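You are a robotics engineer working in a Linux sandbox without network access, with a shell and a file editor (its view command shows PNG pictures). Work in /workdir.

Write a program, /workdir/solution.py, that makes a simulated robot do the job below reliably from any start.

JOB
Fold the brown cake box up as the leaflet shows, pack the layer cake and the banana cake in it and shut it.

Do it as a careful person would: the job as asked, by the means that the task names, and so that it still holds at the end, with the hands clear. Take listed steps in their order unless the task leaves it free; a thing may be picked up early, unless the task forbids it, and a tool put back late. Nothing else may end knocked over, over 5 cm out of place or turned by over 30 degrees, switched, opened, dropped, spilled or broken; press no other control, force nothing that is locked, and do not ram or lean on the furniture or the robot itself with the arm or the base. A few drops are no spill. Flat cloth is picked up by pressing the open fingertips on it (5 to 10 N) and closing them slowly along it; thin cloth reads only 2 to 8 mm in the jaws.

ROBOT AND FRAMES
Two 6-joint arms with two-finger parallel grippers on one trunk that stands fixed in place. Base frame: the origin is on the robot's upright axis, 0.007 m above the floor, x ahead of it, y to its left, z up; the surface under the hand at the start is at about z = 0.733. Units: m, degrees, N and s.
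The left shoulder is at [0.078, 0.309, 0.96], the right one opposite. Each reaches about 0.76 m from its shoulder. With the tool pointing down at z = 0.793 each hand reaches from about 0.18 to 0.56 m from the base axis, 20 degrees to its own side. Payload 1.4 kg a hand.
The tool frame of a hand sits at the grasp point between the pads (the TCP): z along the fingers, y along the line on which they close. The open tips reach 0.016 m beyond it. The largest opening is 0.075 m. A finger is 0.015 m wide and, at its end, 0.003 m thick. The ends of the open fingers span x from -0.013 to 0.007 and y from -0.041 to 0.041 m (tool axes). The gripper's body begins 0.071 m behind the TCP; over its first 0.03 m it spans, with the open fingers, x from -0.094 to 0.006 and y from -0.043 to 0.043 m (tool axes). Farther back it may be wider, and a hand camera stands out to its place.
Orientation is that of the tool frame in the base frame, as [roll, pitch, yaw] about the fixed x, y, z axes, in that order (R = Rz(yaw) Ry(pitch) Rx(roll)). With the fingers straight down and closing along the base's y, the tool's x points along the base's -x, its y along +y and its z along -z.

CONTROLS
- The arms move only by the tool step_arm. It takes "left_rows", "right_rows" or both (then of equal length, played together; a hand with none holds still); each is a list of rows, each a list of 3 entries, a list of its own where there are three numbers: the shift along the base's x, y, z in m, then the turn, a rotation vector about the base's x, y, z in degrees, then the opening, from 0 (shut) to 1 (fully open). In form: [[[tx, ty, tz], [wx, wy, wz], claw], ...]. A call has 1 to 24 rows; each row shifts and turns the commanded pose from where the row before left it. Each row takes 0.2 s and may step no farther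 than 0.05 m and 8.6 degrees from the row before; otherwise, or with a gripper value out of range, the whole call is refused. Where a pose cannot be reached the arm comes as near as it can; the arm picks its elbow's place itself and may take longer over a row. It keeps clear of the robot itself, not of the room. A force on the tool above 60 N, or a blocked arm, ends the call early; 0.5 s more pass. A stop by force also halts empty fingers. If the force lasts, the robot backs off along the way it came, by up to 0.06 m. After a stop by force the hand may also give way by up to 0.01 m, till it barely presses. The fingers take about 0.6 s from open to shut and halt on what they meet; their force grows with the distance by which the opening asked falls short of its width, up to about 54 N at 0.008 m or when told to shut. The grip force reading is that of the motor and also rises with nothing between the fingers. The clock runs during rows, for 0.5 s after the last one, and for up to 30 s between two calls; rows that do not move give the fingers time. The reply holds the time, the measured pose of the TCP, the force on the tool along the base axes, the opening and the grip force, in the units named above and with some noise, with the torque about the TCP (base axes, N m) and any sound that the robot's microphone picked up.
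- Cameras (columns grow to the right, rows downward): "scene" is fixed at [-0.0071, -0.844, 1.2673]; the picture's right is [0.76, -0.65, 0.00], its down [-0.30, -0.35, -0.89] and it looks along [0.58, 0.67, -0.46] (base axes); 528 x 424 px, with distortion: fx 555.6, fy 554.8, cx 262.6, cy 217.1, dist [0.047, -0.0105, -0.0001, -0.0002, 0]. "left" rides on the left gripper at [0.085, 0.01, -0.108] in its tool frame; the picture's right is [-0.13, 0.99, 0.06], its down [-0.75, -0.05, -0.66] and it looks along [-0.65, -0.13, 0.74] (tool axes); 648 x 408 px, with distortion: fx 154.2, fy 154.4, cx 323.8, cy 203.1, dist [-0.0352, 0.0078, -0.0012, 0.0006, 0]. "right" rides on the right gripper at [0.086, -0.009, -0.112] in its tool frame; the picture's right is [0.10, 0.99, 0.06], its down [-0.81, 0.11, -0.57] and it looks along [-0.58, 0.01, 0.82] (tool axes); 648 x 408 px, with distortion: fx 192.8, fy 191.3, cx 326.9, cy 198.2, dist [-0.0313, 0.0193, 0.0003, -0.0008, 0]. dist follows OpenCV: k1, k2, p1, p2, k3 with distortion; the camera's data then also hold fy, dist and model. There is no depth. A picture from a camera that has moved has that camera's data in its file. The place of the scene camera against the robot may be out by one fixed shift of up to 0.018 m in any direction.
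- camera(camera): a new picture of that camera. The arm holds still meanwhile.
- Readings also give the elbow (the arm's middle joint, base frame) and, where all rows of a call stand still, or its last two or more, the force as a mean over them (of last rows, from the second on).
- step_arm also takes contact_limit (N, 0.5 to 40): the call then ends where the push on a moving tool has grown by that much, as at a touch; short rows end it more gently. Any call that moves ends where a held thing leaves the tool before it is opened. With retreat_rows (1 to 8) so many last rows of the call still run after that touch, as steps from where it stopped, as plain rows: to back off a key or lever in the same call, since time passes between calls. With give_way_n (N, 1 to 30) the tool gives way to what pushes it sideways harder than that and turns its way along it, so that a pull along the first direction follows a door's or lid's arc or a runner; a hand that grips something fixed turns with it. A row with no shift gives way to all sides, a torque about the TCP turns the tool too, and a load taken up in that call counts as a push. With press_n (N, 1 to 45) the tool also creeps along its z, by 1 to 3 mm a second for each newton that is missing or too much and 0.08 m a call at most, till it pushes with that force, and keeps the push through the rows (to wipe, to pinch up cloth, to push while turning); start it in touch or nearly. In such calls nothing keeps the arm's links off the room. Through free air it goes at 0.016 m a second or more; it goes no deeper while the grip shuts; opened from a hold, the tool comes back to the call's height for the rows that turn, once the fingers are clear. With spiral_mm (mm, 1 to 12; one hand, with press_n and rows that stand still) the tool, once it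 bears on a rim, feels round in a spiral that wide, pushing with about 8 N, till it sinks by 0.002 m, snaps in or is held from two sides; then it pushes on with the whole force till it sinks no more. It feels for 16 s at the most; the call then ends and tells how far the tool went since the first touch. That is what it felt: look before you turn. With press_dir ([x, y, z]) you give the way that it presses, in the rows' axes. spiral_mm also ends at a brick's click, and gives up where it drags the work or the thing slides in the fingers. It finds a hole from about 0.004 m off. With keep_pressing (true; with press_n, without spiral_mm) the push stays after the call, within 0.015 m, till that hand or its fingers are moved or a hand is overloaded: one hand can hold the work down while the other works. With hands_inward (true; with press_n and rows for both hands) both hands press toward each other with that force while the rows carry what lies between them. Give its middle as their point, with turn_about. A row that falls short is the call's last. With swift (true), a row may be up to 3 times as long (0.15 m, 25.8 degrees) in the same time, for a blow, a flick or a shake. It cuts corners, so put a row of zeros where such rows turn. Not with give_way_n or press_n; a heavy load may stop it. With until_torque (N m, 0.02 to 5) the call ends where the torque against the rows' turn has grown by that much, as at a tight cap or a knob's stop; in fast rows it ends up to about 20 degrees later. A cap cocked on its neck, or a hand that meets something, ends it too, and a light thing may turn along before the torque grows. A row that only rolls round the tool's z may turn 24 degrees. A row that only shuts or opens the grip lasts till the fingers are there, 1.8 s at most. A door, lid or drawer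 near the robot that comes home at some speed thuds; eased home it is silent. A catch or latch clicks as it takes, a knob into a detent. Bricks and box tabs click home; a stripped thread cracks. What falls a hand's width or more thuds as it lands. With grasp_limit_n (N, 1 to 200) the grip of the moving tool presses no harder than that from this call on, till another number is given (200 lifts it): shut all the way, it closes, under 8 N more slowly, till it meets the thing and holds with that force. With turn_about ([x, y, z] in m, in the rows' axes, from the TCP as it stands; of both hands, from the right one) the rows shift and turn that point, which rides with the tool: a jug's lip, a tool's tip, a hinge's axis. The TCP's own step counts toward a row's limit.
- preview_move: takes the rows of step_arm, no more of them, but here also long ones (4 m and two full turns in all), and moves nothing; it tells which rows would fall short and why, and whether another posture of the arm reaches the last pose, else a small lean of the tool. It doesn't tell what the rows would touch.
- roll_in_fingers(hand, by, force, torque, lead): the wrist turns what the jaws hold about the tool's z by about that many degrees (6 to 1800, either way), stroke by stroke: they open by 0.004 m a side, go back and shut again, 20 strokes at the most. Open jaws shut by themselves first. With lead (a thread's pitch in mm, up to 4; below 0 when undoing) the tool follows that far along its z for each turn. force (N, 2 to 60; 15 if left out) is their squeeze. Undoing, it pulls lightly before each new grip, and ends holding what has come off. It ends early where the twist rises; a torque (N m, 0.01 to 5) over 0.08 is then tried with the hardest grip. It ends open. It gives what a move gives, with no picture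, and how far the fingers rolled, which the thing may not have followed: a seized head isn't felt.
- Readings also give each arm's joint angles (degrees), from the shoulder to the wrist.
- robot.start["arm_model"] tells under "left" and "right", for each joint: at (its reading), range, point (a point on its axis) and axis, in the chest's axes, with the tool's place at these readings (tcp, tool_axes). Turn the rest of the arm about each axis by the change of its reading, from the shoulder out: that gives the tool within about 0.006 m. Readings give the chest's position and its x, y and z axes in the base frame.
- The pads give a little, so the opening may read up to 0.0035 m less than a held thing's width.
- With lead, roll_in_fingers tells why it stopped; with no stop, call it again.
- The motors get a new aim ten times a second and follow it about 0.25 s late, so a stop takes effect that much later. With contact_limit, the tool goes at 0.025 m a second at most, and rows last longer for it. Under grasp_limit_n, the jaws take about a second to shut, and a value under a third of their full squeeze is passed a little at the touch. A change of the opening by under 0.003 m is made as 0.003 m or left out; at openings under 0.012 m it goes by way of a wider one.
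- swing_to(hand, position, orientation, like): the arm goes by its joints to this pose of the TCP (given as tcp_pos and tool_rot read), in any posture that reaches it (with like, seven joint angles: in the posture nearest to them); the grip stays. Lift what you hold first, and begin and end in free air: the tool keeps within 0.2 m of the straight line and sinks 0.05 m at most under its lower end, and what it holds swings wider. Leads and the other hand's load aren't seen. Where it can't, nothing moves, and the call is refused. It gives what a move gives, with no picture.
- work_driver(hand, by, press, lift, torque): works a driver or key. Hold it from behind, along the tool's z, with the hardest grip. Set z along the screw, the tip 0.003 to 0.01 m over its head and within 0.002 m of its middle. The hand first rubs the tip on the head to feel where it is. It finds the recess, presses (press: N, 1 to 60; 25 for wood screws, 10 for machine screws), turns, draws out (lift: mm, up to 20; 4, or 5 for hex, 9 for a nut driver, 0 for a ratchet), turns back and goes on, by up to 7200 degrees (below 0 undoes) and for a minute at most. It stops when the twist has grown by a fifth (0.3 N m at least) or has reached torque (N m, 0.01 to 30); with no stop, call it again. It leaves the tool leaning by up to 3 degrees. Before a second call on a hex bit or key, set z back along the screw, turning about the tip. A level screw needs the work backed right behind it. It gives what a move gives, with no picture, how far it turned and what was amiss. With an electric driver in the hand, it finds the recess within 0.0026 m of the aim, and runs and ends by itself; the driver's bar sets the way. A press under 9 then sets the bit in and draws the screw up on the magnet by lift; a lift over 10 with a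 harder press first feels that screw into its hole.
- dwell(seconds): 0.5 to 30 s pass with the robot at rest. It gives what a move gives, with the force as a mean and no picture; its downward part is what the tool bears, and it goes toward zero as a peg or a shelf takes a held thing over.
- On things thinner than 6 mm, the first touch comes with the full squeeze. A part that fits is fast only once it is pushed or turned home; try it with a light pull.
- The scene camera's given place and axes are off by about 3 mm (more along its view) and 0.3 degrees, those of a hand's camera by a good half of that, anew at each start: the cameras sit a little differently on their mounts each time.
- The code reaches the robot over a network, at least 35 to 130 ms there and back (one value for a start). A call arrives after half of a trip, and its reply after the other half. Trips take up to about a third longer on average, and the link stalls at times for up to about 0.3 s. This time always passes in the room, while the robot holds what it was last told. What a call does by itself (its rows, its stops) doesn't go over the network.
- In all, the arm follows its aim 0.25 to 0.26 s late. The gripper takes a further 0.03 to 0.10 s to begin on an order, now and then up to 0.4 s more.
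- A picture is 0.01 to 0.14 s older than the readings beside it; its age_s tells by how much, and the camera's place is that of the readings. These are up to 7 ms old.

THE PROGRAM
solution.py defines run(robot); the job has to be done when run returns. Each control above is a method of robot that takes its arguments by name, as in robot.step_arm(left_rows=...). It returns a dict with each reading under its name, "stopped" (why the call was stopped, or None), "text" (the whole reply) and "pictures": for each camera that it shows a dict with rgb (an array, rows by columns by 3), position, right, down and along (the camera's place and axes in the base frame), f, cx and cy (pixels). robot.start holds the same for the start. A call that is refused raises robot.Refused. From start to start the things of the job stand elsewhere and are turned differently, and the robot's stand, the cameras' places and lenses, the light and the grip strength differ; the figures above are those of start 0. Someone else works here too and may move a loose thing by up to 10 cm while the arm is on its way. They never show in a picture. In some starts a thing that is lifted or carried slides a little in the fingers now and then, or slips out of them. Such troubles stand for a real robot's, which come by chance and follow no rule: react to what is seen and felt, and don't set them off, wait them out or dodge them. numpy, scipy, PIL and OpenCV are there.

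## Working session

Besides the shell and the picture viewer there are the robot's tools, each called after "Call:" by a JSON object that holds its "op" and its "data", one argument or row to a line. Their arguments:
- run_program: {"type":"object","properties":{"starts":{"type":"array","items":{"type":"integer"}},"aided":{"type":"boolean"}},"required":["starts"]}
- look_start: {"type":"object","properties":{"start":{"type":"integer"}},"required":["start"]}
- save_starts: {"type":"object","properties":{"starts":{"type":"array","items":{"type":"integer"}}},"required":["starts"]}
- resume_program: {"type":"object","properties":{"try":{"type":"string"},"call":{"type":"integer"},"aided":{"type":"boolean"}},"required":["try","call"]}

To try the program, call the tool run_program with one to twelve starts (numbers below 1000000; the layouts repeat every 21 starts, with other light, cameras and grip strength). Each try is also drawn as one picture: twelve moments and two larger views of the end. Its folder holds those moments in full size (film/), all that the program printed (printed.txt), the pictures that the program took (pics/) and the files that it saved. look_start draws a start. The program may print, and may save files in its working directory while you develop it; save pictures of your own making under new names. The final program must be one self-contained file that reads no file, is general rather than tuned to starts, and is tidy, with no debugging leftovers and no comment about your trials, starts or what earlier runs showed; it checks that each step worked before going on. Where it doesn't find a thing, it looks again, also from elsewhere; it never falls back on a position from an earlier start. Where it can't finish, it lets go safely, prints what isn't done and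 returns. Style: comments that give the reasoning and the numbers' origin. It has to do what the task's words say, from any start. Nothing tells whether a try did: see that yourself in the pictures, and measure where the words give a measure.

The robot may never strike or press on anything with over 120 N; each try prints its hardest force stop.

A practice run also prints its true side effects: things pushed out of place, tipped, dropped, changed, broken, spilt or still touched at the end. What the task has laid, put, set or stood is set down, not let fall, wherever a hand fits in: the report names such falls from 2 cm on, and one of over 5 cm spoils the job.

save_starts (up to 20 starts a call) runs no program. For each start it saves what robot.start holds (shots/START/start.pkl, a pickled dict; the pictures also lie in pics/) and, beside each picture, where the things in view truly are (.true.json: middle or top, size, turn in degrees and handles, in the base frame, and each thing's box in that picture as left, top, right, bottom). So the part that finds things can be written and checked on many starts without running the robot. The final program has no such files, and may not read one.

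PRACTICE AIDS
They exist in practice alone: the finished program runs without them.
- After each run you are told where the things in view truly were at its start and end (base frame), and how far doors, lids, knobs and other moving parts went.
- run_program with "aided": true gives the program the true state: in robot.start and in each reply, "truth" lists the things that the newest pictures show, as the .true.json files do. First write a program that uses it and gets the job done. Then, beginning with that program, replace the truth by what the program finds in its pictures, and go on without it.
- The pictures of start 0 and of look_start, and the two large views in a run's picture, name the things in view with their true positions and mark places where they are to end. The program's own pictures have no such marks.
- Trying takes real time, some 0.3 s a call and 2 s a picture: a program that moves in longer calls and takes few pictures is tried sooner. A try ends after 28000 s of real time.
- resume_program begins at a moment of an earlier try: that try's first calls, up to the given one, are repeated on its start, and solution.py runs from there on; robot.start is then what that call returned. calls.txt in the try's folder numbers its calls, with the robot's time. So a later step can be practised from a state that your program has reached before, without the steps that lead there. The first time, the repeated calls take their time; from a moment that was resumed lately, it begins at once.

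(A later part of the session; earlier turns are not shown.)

View /tmp/a.png

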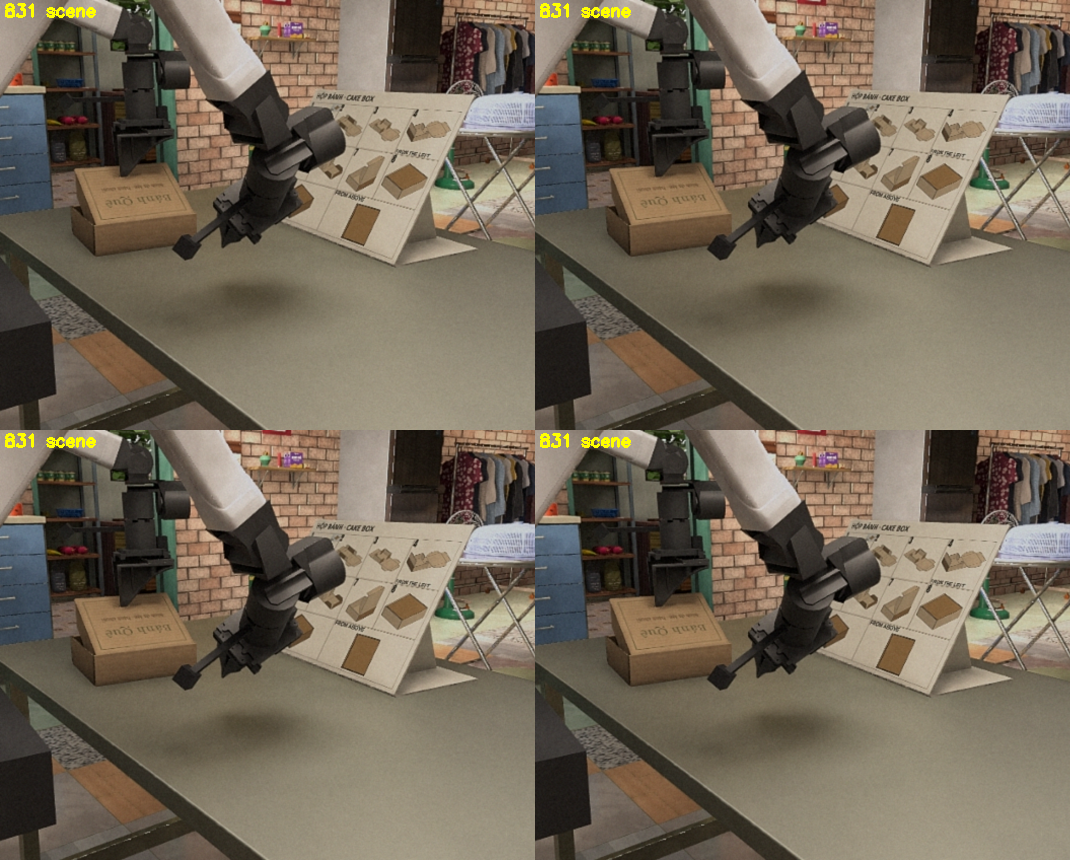

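```bash
cd /workdir; wc -l src/*; cat src/e_rig.py src/f_fold.py
```

```text
  107 src/a_geometry.py
  103 src/b_arms.py
   71 src/c_blank.py
  405 src/d_vision.py
  251 src/e_rig.py
  360 src/f_fold.py
  163 src/g_cakes.py
  157 src/h_lid.py
   34 src/i_run.py
 1651 total


# ---------------------------------------------------------------- moving

# The joints are springs, so a push is made by ordering a hand beyond its goal. All three figures come from comparing
# orders, readings and pictures under load.
STIFFNESS = np.array([80e3, 80e3, 80e3, 10e3, 10e3, 10e3])  # N mm a radian
FRICTION = np.array([0.08, 0.27, 0.14, 0.13, 0.13, 0.13])  # degrees by which a joint comes to rest behind its order
FLEX = 0.15  # the links give by this share of the joints' give, unseen by the motors
CLEAR = 75  # travelling height of a hand's lowest point; the walls stand 55 high


class Upset(Failed):
    """A move was stopped or missed its hold. The step may be tried again after a new look."""


def tries(count, what):
    """Numbers the tries at something, and gives up after the last."""
    yield from range(count)
    raise Failed(what)


@contextmanager
def attempt(*hands):
    """Frees the hands if the moves within are upset."""
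    try:
        yield
    except Upset:
        for hand in hands:
            hand.let_go()


class Hand:
    """One arm, steered by where its tool truly is and by the push that it should exert at its point of contact."""

    def __init__(self, rig, name):
        self.rig, self.name = rig, name
        self.command = self.goal = read_pose(name, rig.reply)
        self.gap, self.push, self.contact = JAWS, NONE, TIP
        self.ordered, self.lead = read_joints(name, rig.reply), np.zeros(6)

    @property
    def width(self):
        return 1000 * self.rig.reply[self.name + "_grip_width"]

    @property
    def tool(self):
        q = read_joints(self.name, self.rig.reply)
        return self.rig.belief.correction(self.name, q, slack=-FLEX * self.give(q, self.push)) @ read_pose(self.name, self.rig.reply)

    @property
    def miss(self):
        return apply(self.goal, self.contact) - apply(self.tool, self.contact)

    def levers(self, q):
        """How far the point of contact moves for a radian of each joint."""
        T, points, axes = chain(self.name, q)
        return np.cross(axes, apply(T, self.contact) - points)

    def give(self, q, push):
        return np.degrees(self.levers(q) @ push / STIFFNESS)

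    def needed(self, limit):
        """The push that would take up most of what a loaded fingertip now misses its goal by."""
        J = self.levers(read_joints(self.name, self.rig.reply))
        push = self.push + 0.8 * np.linalg.solve(J.T @ (J / STIFFNESS[:, None]) + 0.7 * np.eye(3), self.miss)
        return push * min(1, limit / (norm(push) + 1e-9))

    def joints_for(self, T):
        q = solve(self.name, T)
        for _ in range(2):
            q = solve(self.name, inv(self.rig.belief.correction(self.name, q)) @ T)
        return q

    def room(self, *poses):
        return min(room(self.joints_for(T)) for T in poses)

    def way_round(self, poses_for):
        """The jaws are alike, so each grip can be made two ways round (1 or -1). Gives the one that suits the joints."""
        return max((1, -1), key=lambda way: self.room(*poses_for(way)))

    def order(self, T, push):
        q = self.joints_for(T)
        if (q != np.clip(q, LOW, HIGH)).any():  # at a joint's stop the tilt gives way, not the fingertip's place
            tilted = chain(self.name, np.clip(q, LOW, HIGH))[0][:3, :3]
            q = solve(self.name, placed(tilted, apply(chain(self.name, q)[0], self.contact), self.contact))
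        q = q + self.give(q, push)
        self.lead, self.ordered = np.clip(self.lead + 2 * (q - self.ordered), -FRICTION, FRICTION), q
        return chain(self.name, np.clip(q + self.lead, LOW, HIGH))[0]

    def rebase(self):
        """In free air, takes the measured pose for the ordered one, which cancels the arm's sag."""
        self.command = chain(self.name, solve(self.name, read_pose(self.name, self.rig.reply)) + self.lead)[0]

    def move(self, path=None, gap=None, push=None, speed=150, **options):
        """Goes through poses, openings and pushes. Each is a list of waypoints, one value, or None to keep it."""
        legs = max(len(value) if isinstance(value, list) else 1 for value in (path, gap, push))
        lists = [value if isinstance(value, list) else [now if value is None else value] * legs
                 for value, now in ((path, self.goal), (gap, self.gap), (push, self.push))]
        steps = []
        for T, opening, force in zip(*lists):
            rows = max(1, norm((T - self.goal)[:3, 3]) / (0.2 * speed), norm(force - self.push) / 2.5,
                       norm(turn_between(self.goal, T)) / min(7.5, 0.08 * speed))
            steps += [(blend(self.goal, T, t), self.gap + t * (opening - self.gap), self.push + t * (force - self.push))
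                      for t in np.linspace(0, 1, int(np.ceil(rows)) + 1)[1:]]
            self.goal, self.gap, self.push = T, opening, force
        self.play(steps, options)

    def rows_for(self, steps):
        """As many of the steps as fit in a call, as rows, and the step that each row belongs to."""
        rows, owners = [], []
        for i, (T, gap, push) in enumerate(steps):
            order = self.order(T, push)
            stride, turn = (order - self.command)[:3, 3], turn_between(self.command, order)
            parts = 1 + int(max(norm(stride) / 49, norm(turn) / 8.5))
            if len(rows) + parts > 24:
                break
            rows += [[(stride / parts / 1000).tolist(), (turn / parts).tolist(), float(np.clip(gap / JAWS, 0, 1))]] * parts
            owners += [i] * parts
            self.command = order
        return rows, owners

    def play(self, steps, options):
        overloads = 0
        while steps:
            rows, owners = self.rows_for(steps)
            self.rig.take(self.rig.robot.step_arm(**{self.name + "_rows": rows}, **options))
            reply, done = self.rig.reply, owners[-1] + 1
            if reply["stopped"]:
                # A stop drops the orders of both hands, so the other one has to take up its push again.
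                for hand in self.rig.hands:
                    hand.command = read_pose(hand.name, reply)
                other = self.rig.other(self)
                if other.push.any() and "left the tool" in reply["stopped"]:
                    other.move()
                # A card that turns in the jaws counts as having left them, which is harmless. One overload is
                # met with less push, as the joints' friction counts toward the limit.
                if "left the tool" not in reply["stopped"]:
                    overloads += 1
                    if overloads > 1 or not self.push.any():
                        raise Upset(f"the {self.name} hand was stopped")
                    steps, self.push = [(T, gap, 0.7 * push) for T, gap, push in steps], 0.7 * self.push
                row = re.search(r"row (\d+)", reply["stopped"])
                done = owners[min(int(row[1]), len(owners)) - 1 if row else -1]
            short = re.search(r"short by ([\d.]+) m", reply["text"])
            if short and float(short[1]) > 0.015:
                raise Upset(f"the {self.name} hand fell short")
            steps = steps[done:]

    def settle(self, within=1.0):
        """Repeats the order till the hand, in free air, is where it should be."""
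        for _ in range(3):
            if norm(self.miss) > within:
                self.rebase()
                self.move()

    def raised(self, T, height):
        """The pose lifted until the whole hand is at least so high above the table."""
        lowest = apply(T, np.vstack(hand_shapes(JAWS) + [CAMERA_LUMP]))[:, 2].min()
        return shift(0, 0, max(0, self.rig.belief.place[2] + height - lowest)) @ T

    def travel(self, T, gap=None, height=CLEAR):
        """Goes up, across and down, each in a call of its own so that no corner is cut."""
        if self.push.any():
            self.move(push=NONE)
        self.contact = TIP
        A, B = self.raised(self.goal, height), self.raised(T, height)
        if A[2, 3] > self.goal[2, 3] + 1:
            self.move(A)
        self.rebase()
        # Across by the joints, so that the wrist turns the way that its stops allow.
        a, b = solve(self.name, A), solve(self.name, B)
        way = [self.raised(chain(self.name, q)[0], height) for q in np.linspace(a, b, int(np.abs(b - a).max() / 20) + 2)[1:-1]]
        self.move(way + [B], gap, speed=200)
        if B[2, 3] > T[2, 3]:
            self.settle(3)
            self.move(T, speed=120)

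    def overlook(self, point, R, height=120):
        """Opens the hand above a point, or as near as the arm gets, so that its camera sees what lies around it."""
        T = pose(R, (*point[:2], self.rig.belief.place[2] + height))
        easy = unit((point - foot(self.name)) * (1, 1, 0)) * 330 + foot(self.name)
        poses = [shift(*(easy - point)[:2] * t, 0) @ T for t in np.linspace(0, 1, 21)]
        self.travel(next((P for P in poses if self.room(P) > 3), poses[-1]), JAWS)

    def facing(self, point, yaw=0, pitch=0, roll=0):
        """Tool axes with the fingers down and the camera looking along the arm toward a point, or turned from there."""
        return rot(EZ, bearing(*(point - foot(self.name))[:2])) @ rot(EY, pitch) @ rot(EX, roll) @ rot(EZ, yaw) @ DOWN

    def rest(self, height=CLEAR):
        """Stands aside, with the camera turned toward the work."""
        side = SIDE[self.name]
        self.travel(pose(rot(EZ, -30 * side) @ DOWN, (320, 380 * side - 40, self.rig.belief.place[2] + 170)), JAWS, height)

    def let_go(self):
        """Drops all push, opens a little and draws the fingers back, from wherever the hand has got to."""
        self.goal, self.push = self.tool, NONE
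        self.move(gap=min(JAWS, self.width + 14), grasp_limit_n=200)
        self.move(shift(0, 0, 15) @ self.goal @ shift(0, 0, -35), speed=80)


class Rig:
    """The robot, its latest readings and the belief about the scene."""

    def __init__(self, robot):
        self.robot, self.reply, self.belief, self.heard = robot, robot.start, Belief(), ""
        self.belief.place[2] = TABLE_Z
        self.cakes, self.views = {}, []
        self.hands = self.left, self.right = Hand(self, "left"), Hand(self, "right")

    def other(self, hand):
        return self.right if hand is self.left else self.left

    def take(self, reply):
        self.reply = reply
        self.heard += str(reply.get("heard") or "")

    def dwell(self, seconds):
        self.take(self.robot.dwell(seconds=seconds))

    def view(self, name):
        return View(name, self.robot.camera(camera=name)["pictures"][name], self.reply)

    def at(self, fingers, closing, point, at=TIP):
        """The tool pose with its point `at` on a point of the box; the two directions are in the box's frame too."""
        return self.belief.box @ placed(aim(fingers, closing), np.asarray(point, float), at)

    def track(self, views):
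        """Fits the box to pictures, the first of which must agree. Failing that, allows for its having been moved."""
        moved = self.belief
        for turn in range(3):
            if turn == 2:
                moved = Belief(self.belief.x, self.belief.cov)
                moved.place[:] = self.belief.jostled(50).fitted(views, WIDE)[0].place
            fit, shares = moved.jostled(10).fitted(views[:1] if turn == 1 else views)
            if shares[0] > FITS:
                self.belief = fit
                return True
        return False

    def look(self, hand, u=0, v=0, R=None):
        """Measures the box from above its point (u, v), or else from elsewhere. Gives the creases' angles."""
        for du, dv, height in ((0, 0, 120), (0, 0, 190), (-50, 60, 170), (30, -60, 150)):
            point = apply(self.belief.box, (u + du, v + dv, 0))
            with attempt(hand):
                hand.overlook(point, hand.facing(point) if R is None else R, height)
            self.views = [self.view(hand.name), self.view("scene")]
            if self.track(self.views):
                return self.belief.folds
            R = None
        raise Failed("the box does not look as it should")


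# ---------------------------------------------------------------- folding

# Fingers that point down reach about 480 from their arm's foot, less than the blank spans. So the box is slid between
# spots: out where a near crease is well on the table, in for the far ones, and midway between the arms for the front.
NEAR_SPOT, FAR_SPOT, FRONT_SPOT, LID_SPOT = (450, -170), (405, -150), (410, -20), (458, 0)


def find_box(rig):
    views = [View(name, rig.reply["pictures"][name], rig.reply) for name in ("scene", "right", "left")]
    for i in tries(4, "the flat box is not to be seen clearly"):
        if belief := find_blank(views):
            rig.belief = belief
            if calibrate(rig):
                return
        for hand in rig.hands:
            point = np.array([400, (-250, -120, -380)[i % 3] + 350 * (hand is rig.left), 0.0])
            hand.overlook(point, hand.facing(point), 200)
        views = [rig.view(name) for name in ("scene", "right", "left")]


def calibrate(rig):
    """Each hand pictures the blank in postures that move every joint, which pins its errors down. Gives whether it did."""
    def learn(camera):
        fit, (share,) = rig.belief.fitted([rig.view(camera)], WIDE)
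        rig.belief = fit if share > FITS else rig.belief
        return share > FITS

    postures = [(0, -10, 0, 150, 60), (75, -5, 25, 90, 40), (50, -25, -25, 120, 50), (0, -30, 0, 110, 20),
                (-75, -5, -25, 90, 40), (-50, -25, 25, 80, 80), (0, 15, 0, 80, 100)]
    for hand in rig.hands:
        hand.goal = hand.tool
    rig.right.rest()
    watched = learn("scene")
    for hand in rig.hands:
        fits = 0
        for yaw, pitch, roll, height, back in postures:
            point = rig.belief.place[:3] + (0, 90 * SIDE[hand.name], height)
            poses = [pose(hand.facing(point, yaw, pitch, roll), point + d * hand.facing(point)[:, 0]) for d in range(back, 400, 10)]
            hand.move(next((T for T in poses if hand.room(T) > 4), max(poses, key=hand.room)), speed=200)
            fits += learn(hand.name)
        hand.rest()
        if fits < 4:
            return False
    # Had the blank been moved meanwhile, its move would have gone into the arms' errors.
    if watched and not learn("scene"):
        return False
    rig.belief.freeze()
    return True


class Crease:
    """A hand at a crease that lies on the table, with its jaws closing across it.

    Places are `out` from the crease and `z` above it; `tilt` leans the fingertips outward. The inner finger stands on
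    the fixed side and pins the blank, while the outer finger works the panel.
    """

    def __init__(self, hand, name, along, length):
< truncated lines 323-324 >
...s, _ = PANELS[name]
        self.frame = pose(np.column_stack([np.cross(EZ, axis), -axis, EZ]), at + np.abs(axis) * along)
        self.way = hand.way_round(lambda way: [self.pose(tilt, 0, 0, TIP, way) for tilt in (0, 28)])
        self.span = min(JAWS, length + 22)

    def pose(self, tilt, out, z, at=TIP, way=None):
        R = aim((sind(tilt), 0, -cosd(tilt)), (way or self.way) * EX)
        return self.rig.belief.box @ self.frame @ placed(R, np.array([out, 0, z]), at)

    def inner(self, tilt, out, z, gap):
        return self.pose(tilt, out, z, fingertip(-self.way, gap))

    def outer(self, tilt, out, z, gap, up=0):
        return self.pose(tilt, out, z, fingertip(self.way, gap, up))

    def look(self, out):
        """Low angles show best from beyond the panel's edge, upright ones from inside. The camera is 85 beside the tool."""
        T = self.pose(0, out, 0) @ shift(-45, 0, 0)
        return self.rig.look(self.hand, *apply(inv(self.rig.belief.box), T[:3, 3])[:2], T[:3, :3])

    def straddle(self):
        """Brings the outer finger down beside the panel's edge. The tilt is the card's thickness over the open jaws."""
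        self.hand.travel(self.outer(-2.3, self.length + 4, 6, self.span), self.span)
        self.hand.settle()

    def stroke(self, seconds):
        """Lifts a flat panel, which has nothing to grip: the outer finger takes its edge by friction and rocks up."""
        hand, length, span = self.hand, self.length, self.span
        self.straddle()
        hand.contact = fingertip(-self.way, span - 25)
        hand.move(self.outer(-2.3, length + 4, 0, span), push=[NONE, -25 * EZ])
        hand.contact = fingertip(-self.way, span - 7)
        hand.move(self.inner(-2.3, length + 7 - span, 3, span - 6), 0, grasp_limit_n=10)
        gap = max(hand.width, length)
        hand.move([self.inner(tilt, length - gap, 3, gap) for tilt in np.linspace(5, 28, 5)])
        self.rig.dwell(seconds)
        # The jaws open before the push ends, or the panel would spring the blank away.
        hand.gap = width = max(hand.width, 40)
        out = length - gap
        hand.move([self.inner(28, out, 3, width), self.inner(28, out, 3, width + 5), self.inner(28, out + 4, 5, JAWS), self.inner(28, out + 10, 45, JAWS)],
                  [width + 3, width + 6, JAWS, JAWS], [-20 * EZ, -12 * EZ, NONE, NONE], grasp_limit_n=200)

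    def stand_up(self, angle):
        """Levers a lifted panel upright between the closing jaws and bends it on to about 115 degrees."""
        hand, length = self.hand, self.length
        self.straddle()
        hand.move(self.outer(0, length * cosd(angle) + 1, 3, length + 6), length + 6, -6 * EZ)
        up = length * sind(angle) - 3  # where the edge meets the outer finger, and stays
        angles = np.linspace(angle, 90, 12)
        gaps = list((up * cosd(angles) + CARD) / sind(angles))
        hand.move([self.outer(0, length * cosd(a) + CARD / 2 * sind(a), length * sind(a), gap, up) for a, gap in zip(angles, gaps)],
                  gaps, [(a / 20 - 7) * EZ for a in angles], speed=60)
        hand.move(gap=0)
        out, _, z = apply(inv(self.rig.belief.box @ self.frame) @ hand.tool, TIP)
        arc = [self.pose(tilt, out - z * sind(tilt), z * cosd(tilt)) for tilt in np.linspace(0, 28, 4)]
        hand.move(arc)
        self.rig.dwell(3)
        hand.move(arc[0])
        hand.move(self.inner(0, out, z, 40), 40, NONE)

    def press_over(self, angle, held, force):
        """Folds a standing panel far over and holds it there, so that it springs back less."""
        # The farther in the inner finger stands, the longer the outer one's lever can be at a tilt of 28 degrees.
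        hand, pin = self.hand, min(60, JAWS - 9 - self.length * cosd(angle))
        lever, inward = 0.49 * pin, -(self.rig.belief.box @ self.frame)[:3, 0]

        def pinned(tilt, gap):
            return self.inner(tilt, -pin, 3, gap), gap

        def folded(a):
            reach = pin + lever * cosd(a) + CARD / 2 * sind(a), lever * sind(a) - CARD / 2 * (1 + cosd(a))
            return pinned(bearing(*reach), np.hypot(*reach))

        hand.travel(self.inner(0, -pin, 8, JAWS), JAWS)
        hand.settle()
        hand.contact = fingertip(-self.way, 50)
        hand.move(*pinned(0, JAWS), push=[NONE, -22 * EZ])
        hand.move(*map(list, zip(*[pinned(0, gap) for gap in np.linspace(JAWS, pin + 4, 5)[1:]])))
        hand.contact = fingertip(-self.way, 30)
        path = [pinned(tilt, pin * cosd(tilt) + 2) for tilt in (7, 14, 21)] + [folded(a) for a in np.linspace(120, held, 5)]
        hand.move(*map(list, zip(*path[:-1])))
        hand.contact = TIP
        hand.move(*path[-1], force * (0.12 * inward - EZ))  # straight down, the finger would slide off the slope
        self.rig.dwell(8)
        hand.move(*map(list, zip(*path[::-1], pinned(0, 60))), -22 * EZ)
        hand.move(push=NONE)


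def fold_up(rig, name, along, length, least, force=25):
    """Folds a flat panel till it rests at `least` degrees or more, choosing each move by the angle that it has."""
    # Card held for 8 s springs back to 0.64 of the angle, less 7 degrees; under load the hand falls 4 degrees short.
    crease, held = Crease(rig.right, name, along, length), (least + 3 + 7) / 0.64 + 4
    for _ in tries(12, f"the {name} does not stay up"):
        angle = crease.look(100 if rig.belief.folds[name] < 45 else -80)[name]
        if angle >= least:
            return
        with attempt(rig.right):
            if angle < 19:
                rig.belief.expect(name, angle + 10, 10)
                crease.stroke(1)
            elif angle < 48:
                rig.belief.expect(name, 60, 20)
                crease.stand_up(angle)
            else:
                rig.belief.expect(name, 88, 12)
                crease.press_over(angle, held, force)
                held = min(172, held + 3)
        for ear in (child for child in CREASES if PANELS[child][0] == name):
            rig.belief.expect(ear, None, 8)  # the table bends the ears back while their side rises


def slide_box(rig, spot):
    """Slides the box square to the robot onto a spot, by its upright near side."""
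    hand, target = rig.right, lying(*spot, rig.belief.place[2], 0)
    for _ in tries(5, "the box does not slide into reach"):
        start = rig.belief.box
        if norm(rig.belief.place[:2] - spot) < 12 and abs(rig.belief.place[3]) < 4:
            return

        def grip(way):
            return placed(aim(-EZ, way * EX), np.array([-HALF_U, -20, 14]))

        G = grip(hand.way_round(lambda way: [start @ grip(way), target @ grip(way)]))
        with attempt(hand):
            hand.travel(start @ G, JAWS)
            hand.move(gap=0)
            hand.move([blend(start, target, t) @ shift(0, 0, 3) @ G for t in (0.25, 0.5, 0.75, 1)], speed=80)
            hand.move(push=hand.needed(4))
            hand.move(gap=60, push=NONE)
            rig.belief.place[[0, 1, 3]] = *spot, 0
        rig.look(hand, 0, -40)


def hold(hand, u, v, force):
    """Pins the blank with shut fingers that lean away from the other hand."""
    side = SIDE[hand.name]
    hand.travel(hand.rig.at((0.2, -0.7 * side, -1), side * EX, (u, v, 20)), 0)
    hand.move(shift(0, 0, -15) @ hand.goal, push=[NONE, -force * EZ])


def fold_ear(hand, name):
    """Grips an ear from above and swings it far enough in to spring back square."""
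    rig, su, sv = hand.rig, 1 if "far" in name else -1, 1 if "front" in name else -1
    held = 149 if "front" in name else 154  # a front ear past square would be in the inner wall's way

    def grip(angle, way, radius=47, outward=0):
        along = np.array([-su * sind(angle), sv * cosd(angle), 0])
        across = np.cross(along, EZ)
        return rig.at(-EZ, way * across, (su * HALF_U, sv * EAR_V, 32) + radius * along + su * sv * outward * across)

    for _ in tries(3, f"the {name} cannot be gripped"):
        rig.belief.expect(name, None, 10)
        start = max(0, rig.look(hand, 30 * su, 130 * sv)[name]) + 15
        way = hand.way_round(lambda way: [grip(angle, way) for angle in (start, 80, held)])
        with attempt(hand):
            # Seen edge-on, an ear hardly shows, so the jaws gather it from as far as 40 degrees outward.
            hand.travel(grip(start, way, 40, 16), JAWS)
            hand.move([grip(start, way, 40, 8), grip(start, way, 40), grip(start, way)], [50, 25, 10])
            hand.move(gap=0)
            if not 1 < hand.width < 7:
                raise Upset
            hand.move([grip(angle, way) for angle in np.linspace(start, held, 18)], push=-3 * EZ)
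            rig.dwell(6)
            hand.move([grip(angle, way) for angle in np.linspace(held, 90, 8)], push=NONE)
            hand.move(gap=25)
            return rig.belief.expect(name, 90, 2)


def fold_sides(rig):
    fold_up(rig, "near side", 0, 53.4, 48)
    slide_box(rig, NEAR_SPOT)
    fold_up(rig, "near side", 0, 53.4, 85, force=38)
    slide_box(rig, FAR_SPOT)
    fold_up(rig, "far side", 0, 53.4, 85, force=38)


def fold_ears(rig):
    rig.right.rest()
    hold(rig.left, 0, 175, 15)
    for name in ("far back ear", "near back ear"):
        fold_ear(rig.right, name)
    rig.right.rest()
    make_room(rig)
    slide_box(rig, FRONT_SPOT)
    hold(rig.right, 0, -200, 15)
    for name in ("far front ear", "near front ear"):
        fold_ear(rig.left, name)


class Front:
    """The left hand at the front wall. `curl` is the sum of the two creases of the narrow top."""

    def __init__(self, rig):
        self.rig, self.hand = rig, rig.left
        self.top = Crease(rig.left, "top", -10, 58.7)  # the edge between the two tabs

    def pose(self, tilt, v, z, finger):
        return self.rig.at((0, -sind(tilt), -cosd(tilt)), self.top.way * EY, (-5, v, z), finger)

    @staticmethod
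    def inner_wall(front, curl, r):
        """The v and z of a point on the inner wall's outer face, r from its crease."""
        return outside("inner", 0, INNER_V + r, front=front, top=curl / 2, inner=curl / 2)[1:]

    def swing_up(self, curl):
        """Slips the fingers under the lifted inner wall and pushes it up; the front wall follows till it meets the ears."""
        hand = self.hand
        hand.travel(self.pose(58, 212, 30, TIP), 0)
        hand.move(self.pose(58, 202, 4, TIP))
        hand.settle()
        hand.move([self.pose(58, v, 1, TIP) for v in (198, 183)], push=-1.5 * EZ, speed=50)
        for front, r, tilt, gap in ((5, 40, 56, 0), (12, 37, 52, 0), (20, 35, 48, 0), (30, 33, 42, 0), (40, 32, 36, 0), (50, 32, 32, 40),
                                    (60, 32, 32, 75), (70, 32, 32, 75), (80, 32, 32, 75), (88, 32, 32, 75), (90, 32, 32, 75)):
            push, hand.contact = hand.needed(14), fingertip(-self.top.way, gap)
            hand.move(self.pose(tilt, *self.inner_wall(front, curl + (85 - curl) * front / 90, r), hand.contact), gap, push, speed=60)

    def push_up(self):
        """Pushes a front wall that has sprung half open back against the ears, with the outer finger."""
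        finger = fingertip(self.top.way, JAWS)
        self.hand.travel(self.pose(45, 150, 24, finger), JAWS, 120)
        self.hand.contact = finger
        for v in (120, 100, 88, 83):
            self.hand.move(self.pose(45, v, 24, finger), push=self.hand.needed(14), speed=60)

    def roll_in(self, curl):
        """The outer finger backs the front wall while the inner one rolls the inner wall down and squeezes its tabs home."""
        hand, back = self.hand, HALF_V + CARD / 2
        for angle, r in ((90, 33), (105, 35), (120, 38), (135, 42), (145, 46), (152, 47), (152, 47)):
            v, z = self.inner_wall(90, max(angle, min(curl, 152)), r)
            reach = back - v, max(0, z - 28)
            push, hand.contact = hand.needed(14), fingertip(self.top.way, np.hypot(*reach))
            hand.move(self.pose(bearing(*reach), back, min(z, 28), hand.contact), np.hypot(*reach), push, speed=40)
        # The tabs rub along the base and have to lift the inner wall by their length. So the squeeze acts at the very
        # bottom, and rocking the jaws keeps their friction from holding the wall down.
        for z in (12, 3, 3):
            hand.move(self.pose(0, back, z, fingertip(self.top.way, 33)), 33, hand.needed(25))
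        for _ in range(4):
            hand.move(self.pose(0, back, 4, fingertip(self.top.way, 14)), 0, -2 * EZ)
            hand.move([self.pose(tilt, back, 4, fingertip(self.top.way, 12)) for tilt in (8, 0)], speed=30)
            self.rig.dwell(2)
            if hand.width < 3 * CARD + 2:
                break
            hand.move(gap=hand.width + 8)
        else:
            hand.move(gap=JAWS)
            raise Upset
        hand.move(push=-35 * EZ, grasp_limit_n=20)  # the pads drag the tabs down into their slots
        self.rig.dwell(2)
        hand.move(push=NONE)
        hand.move(gap=JAWS, grasp_limit_n=200)

    def press_top(self):
        """Presses on the top's inner edge, for tabs that stand over their slots but have not gone in."""
        self.hand.travel(self.pose(0, 75, WALL + 8, TIP), 0)
        self.hand.settle()
        self.hand.move(self.pose(0, 75, WALL, TIP), push=[-2 * EZ, -20 * EZ], speed=40)
        self.rig.dwell(1)
        self.hand.move(push=NONE)


def fold_front(rig):
    """The proof that the wall is locked is a click from each of its two tabs."""
    work, rig.heard = Front(rig), ""
    rig.left.rest()
    for _ in tries(10, "the front wall does not lock"):
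        if rig.belief.folds["front"] < 20:
            folds = work.top.look(90)
        else:
            rig.right.rest()
            folds = rig.look(rig.left, -30, 70)
        curl = folds["top"] + folds["inner"]
        with attempt(rig.left, rig.right):
            if not rig.right.push.any() or norm(apply(inv(rig.belief.box) @ rig.right.tool, TIP)) > 50:
                hold(rig.right, 0, -20, 22)
            if folds["front"] < 20 and curl < 10:
                rig.belief.expect("top", folds["top"] + 4, 6)
                work.top.stroke(4)
                continue
            for name, sigma in (("front", 20), ("top", 12), ("inner", 20)):
                rig.belief.expect(name, 90, sigma)
            work.swing_up(curl) if folds["front"] < 20 else work.push_up()
            rig.right.move(push=-14 * EZ)
            work.roll_in(curl)
            if rig.heard.count("click") < 2:
                work.press_top()
        if rig.heard.count("click") >= 2:
            break
    for name, angle in (("front", 89.5), ("top", 82), ("inner", 97.5)):  # where the slots hold the inner wall
        rig.belief.expect(name, angle, 0.5)
    rig.left.rest()


def fold_wings_and_flap(rig):
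    # The wings must lean in a little to pass inside the sides. The flap is left short of square: its spring against
    # the front wall is all that keeps the lid shut.
    fold_up(rig, "far wing", -228, 45.2, 92)
    slide_box(rig, LID_SPOT)
    fold_up(rig, "near wing", -228, 45.2, 92)
    fold_up(rig, "flap", 0, 45.8, 48)
```

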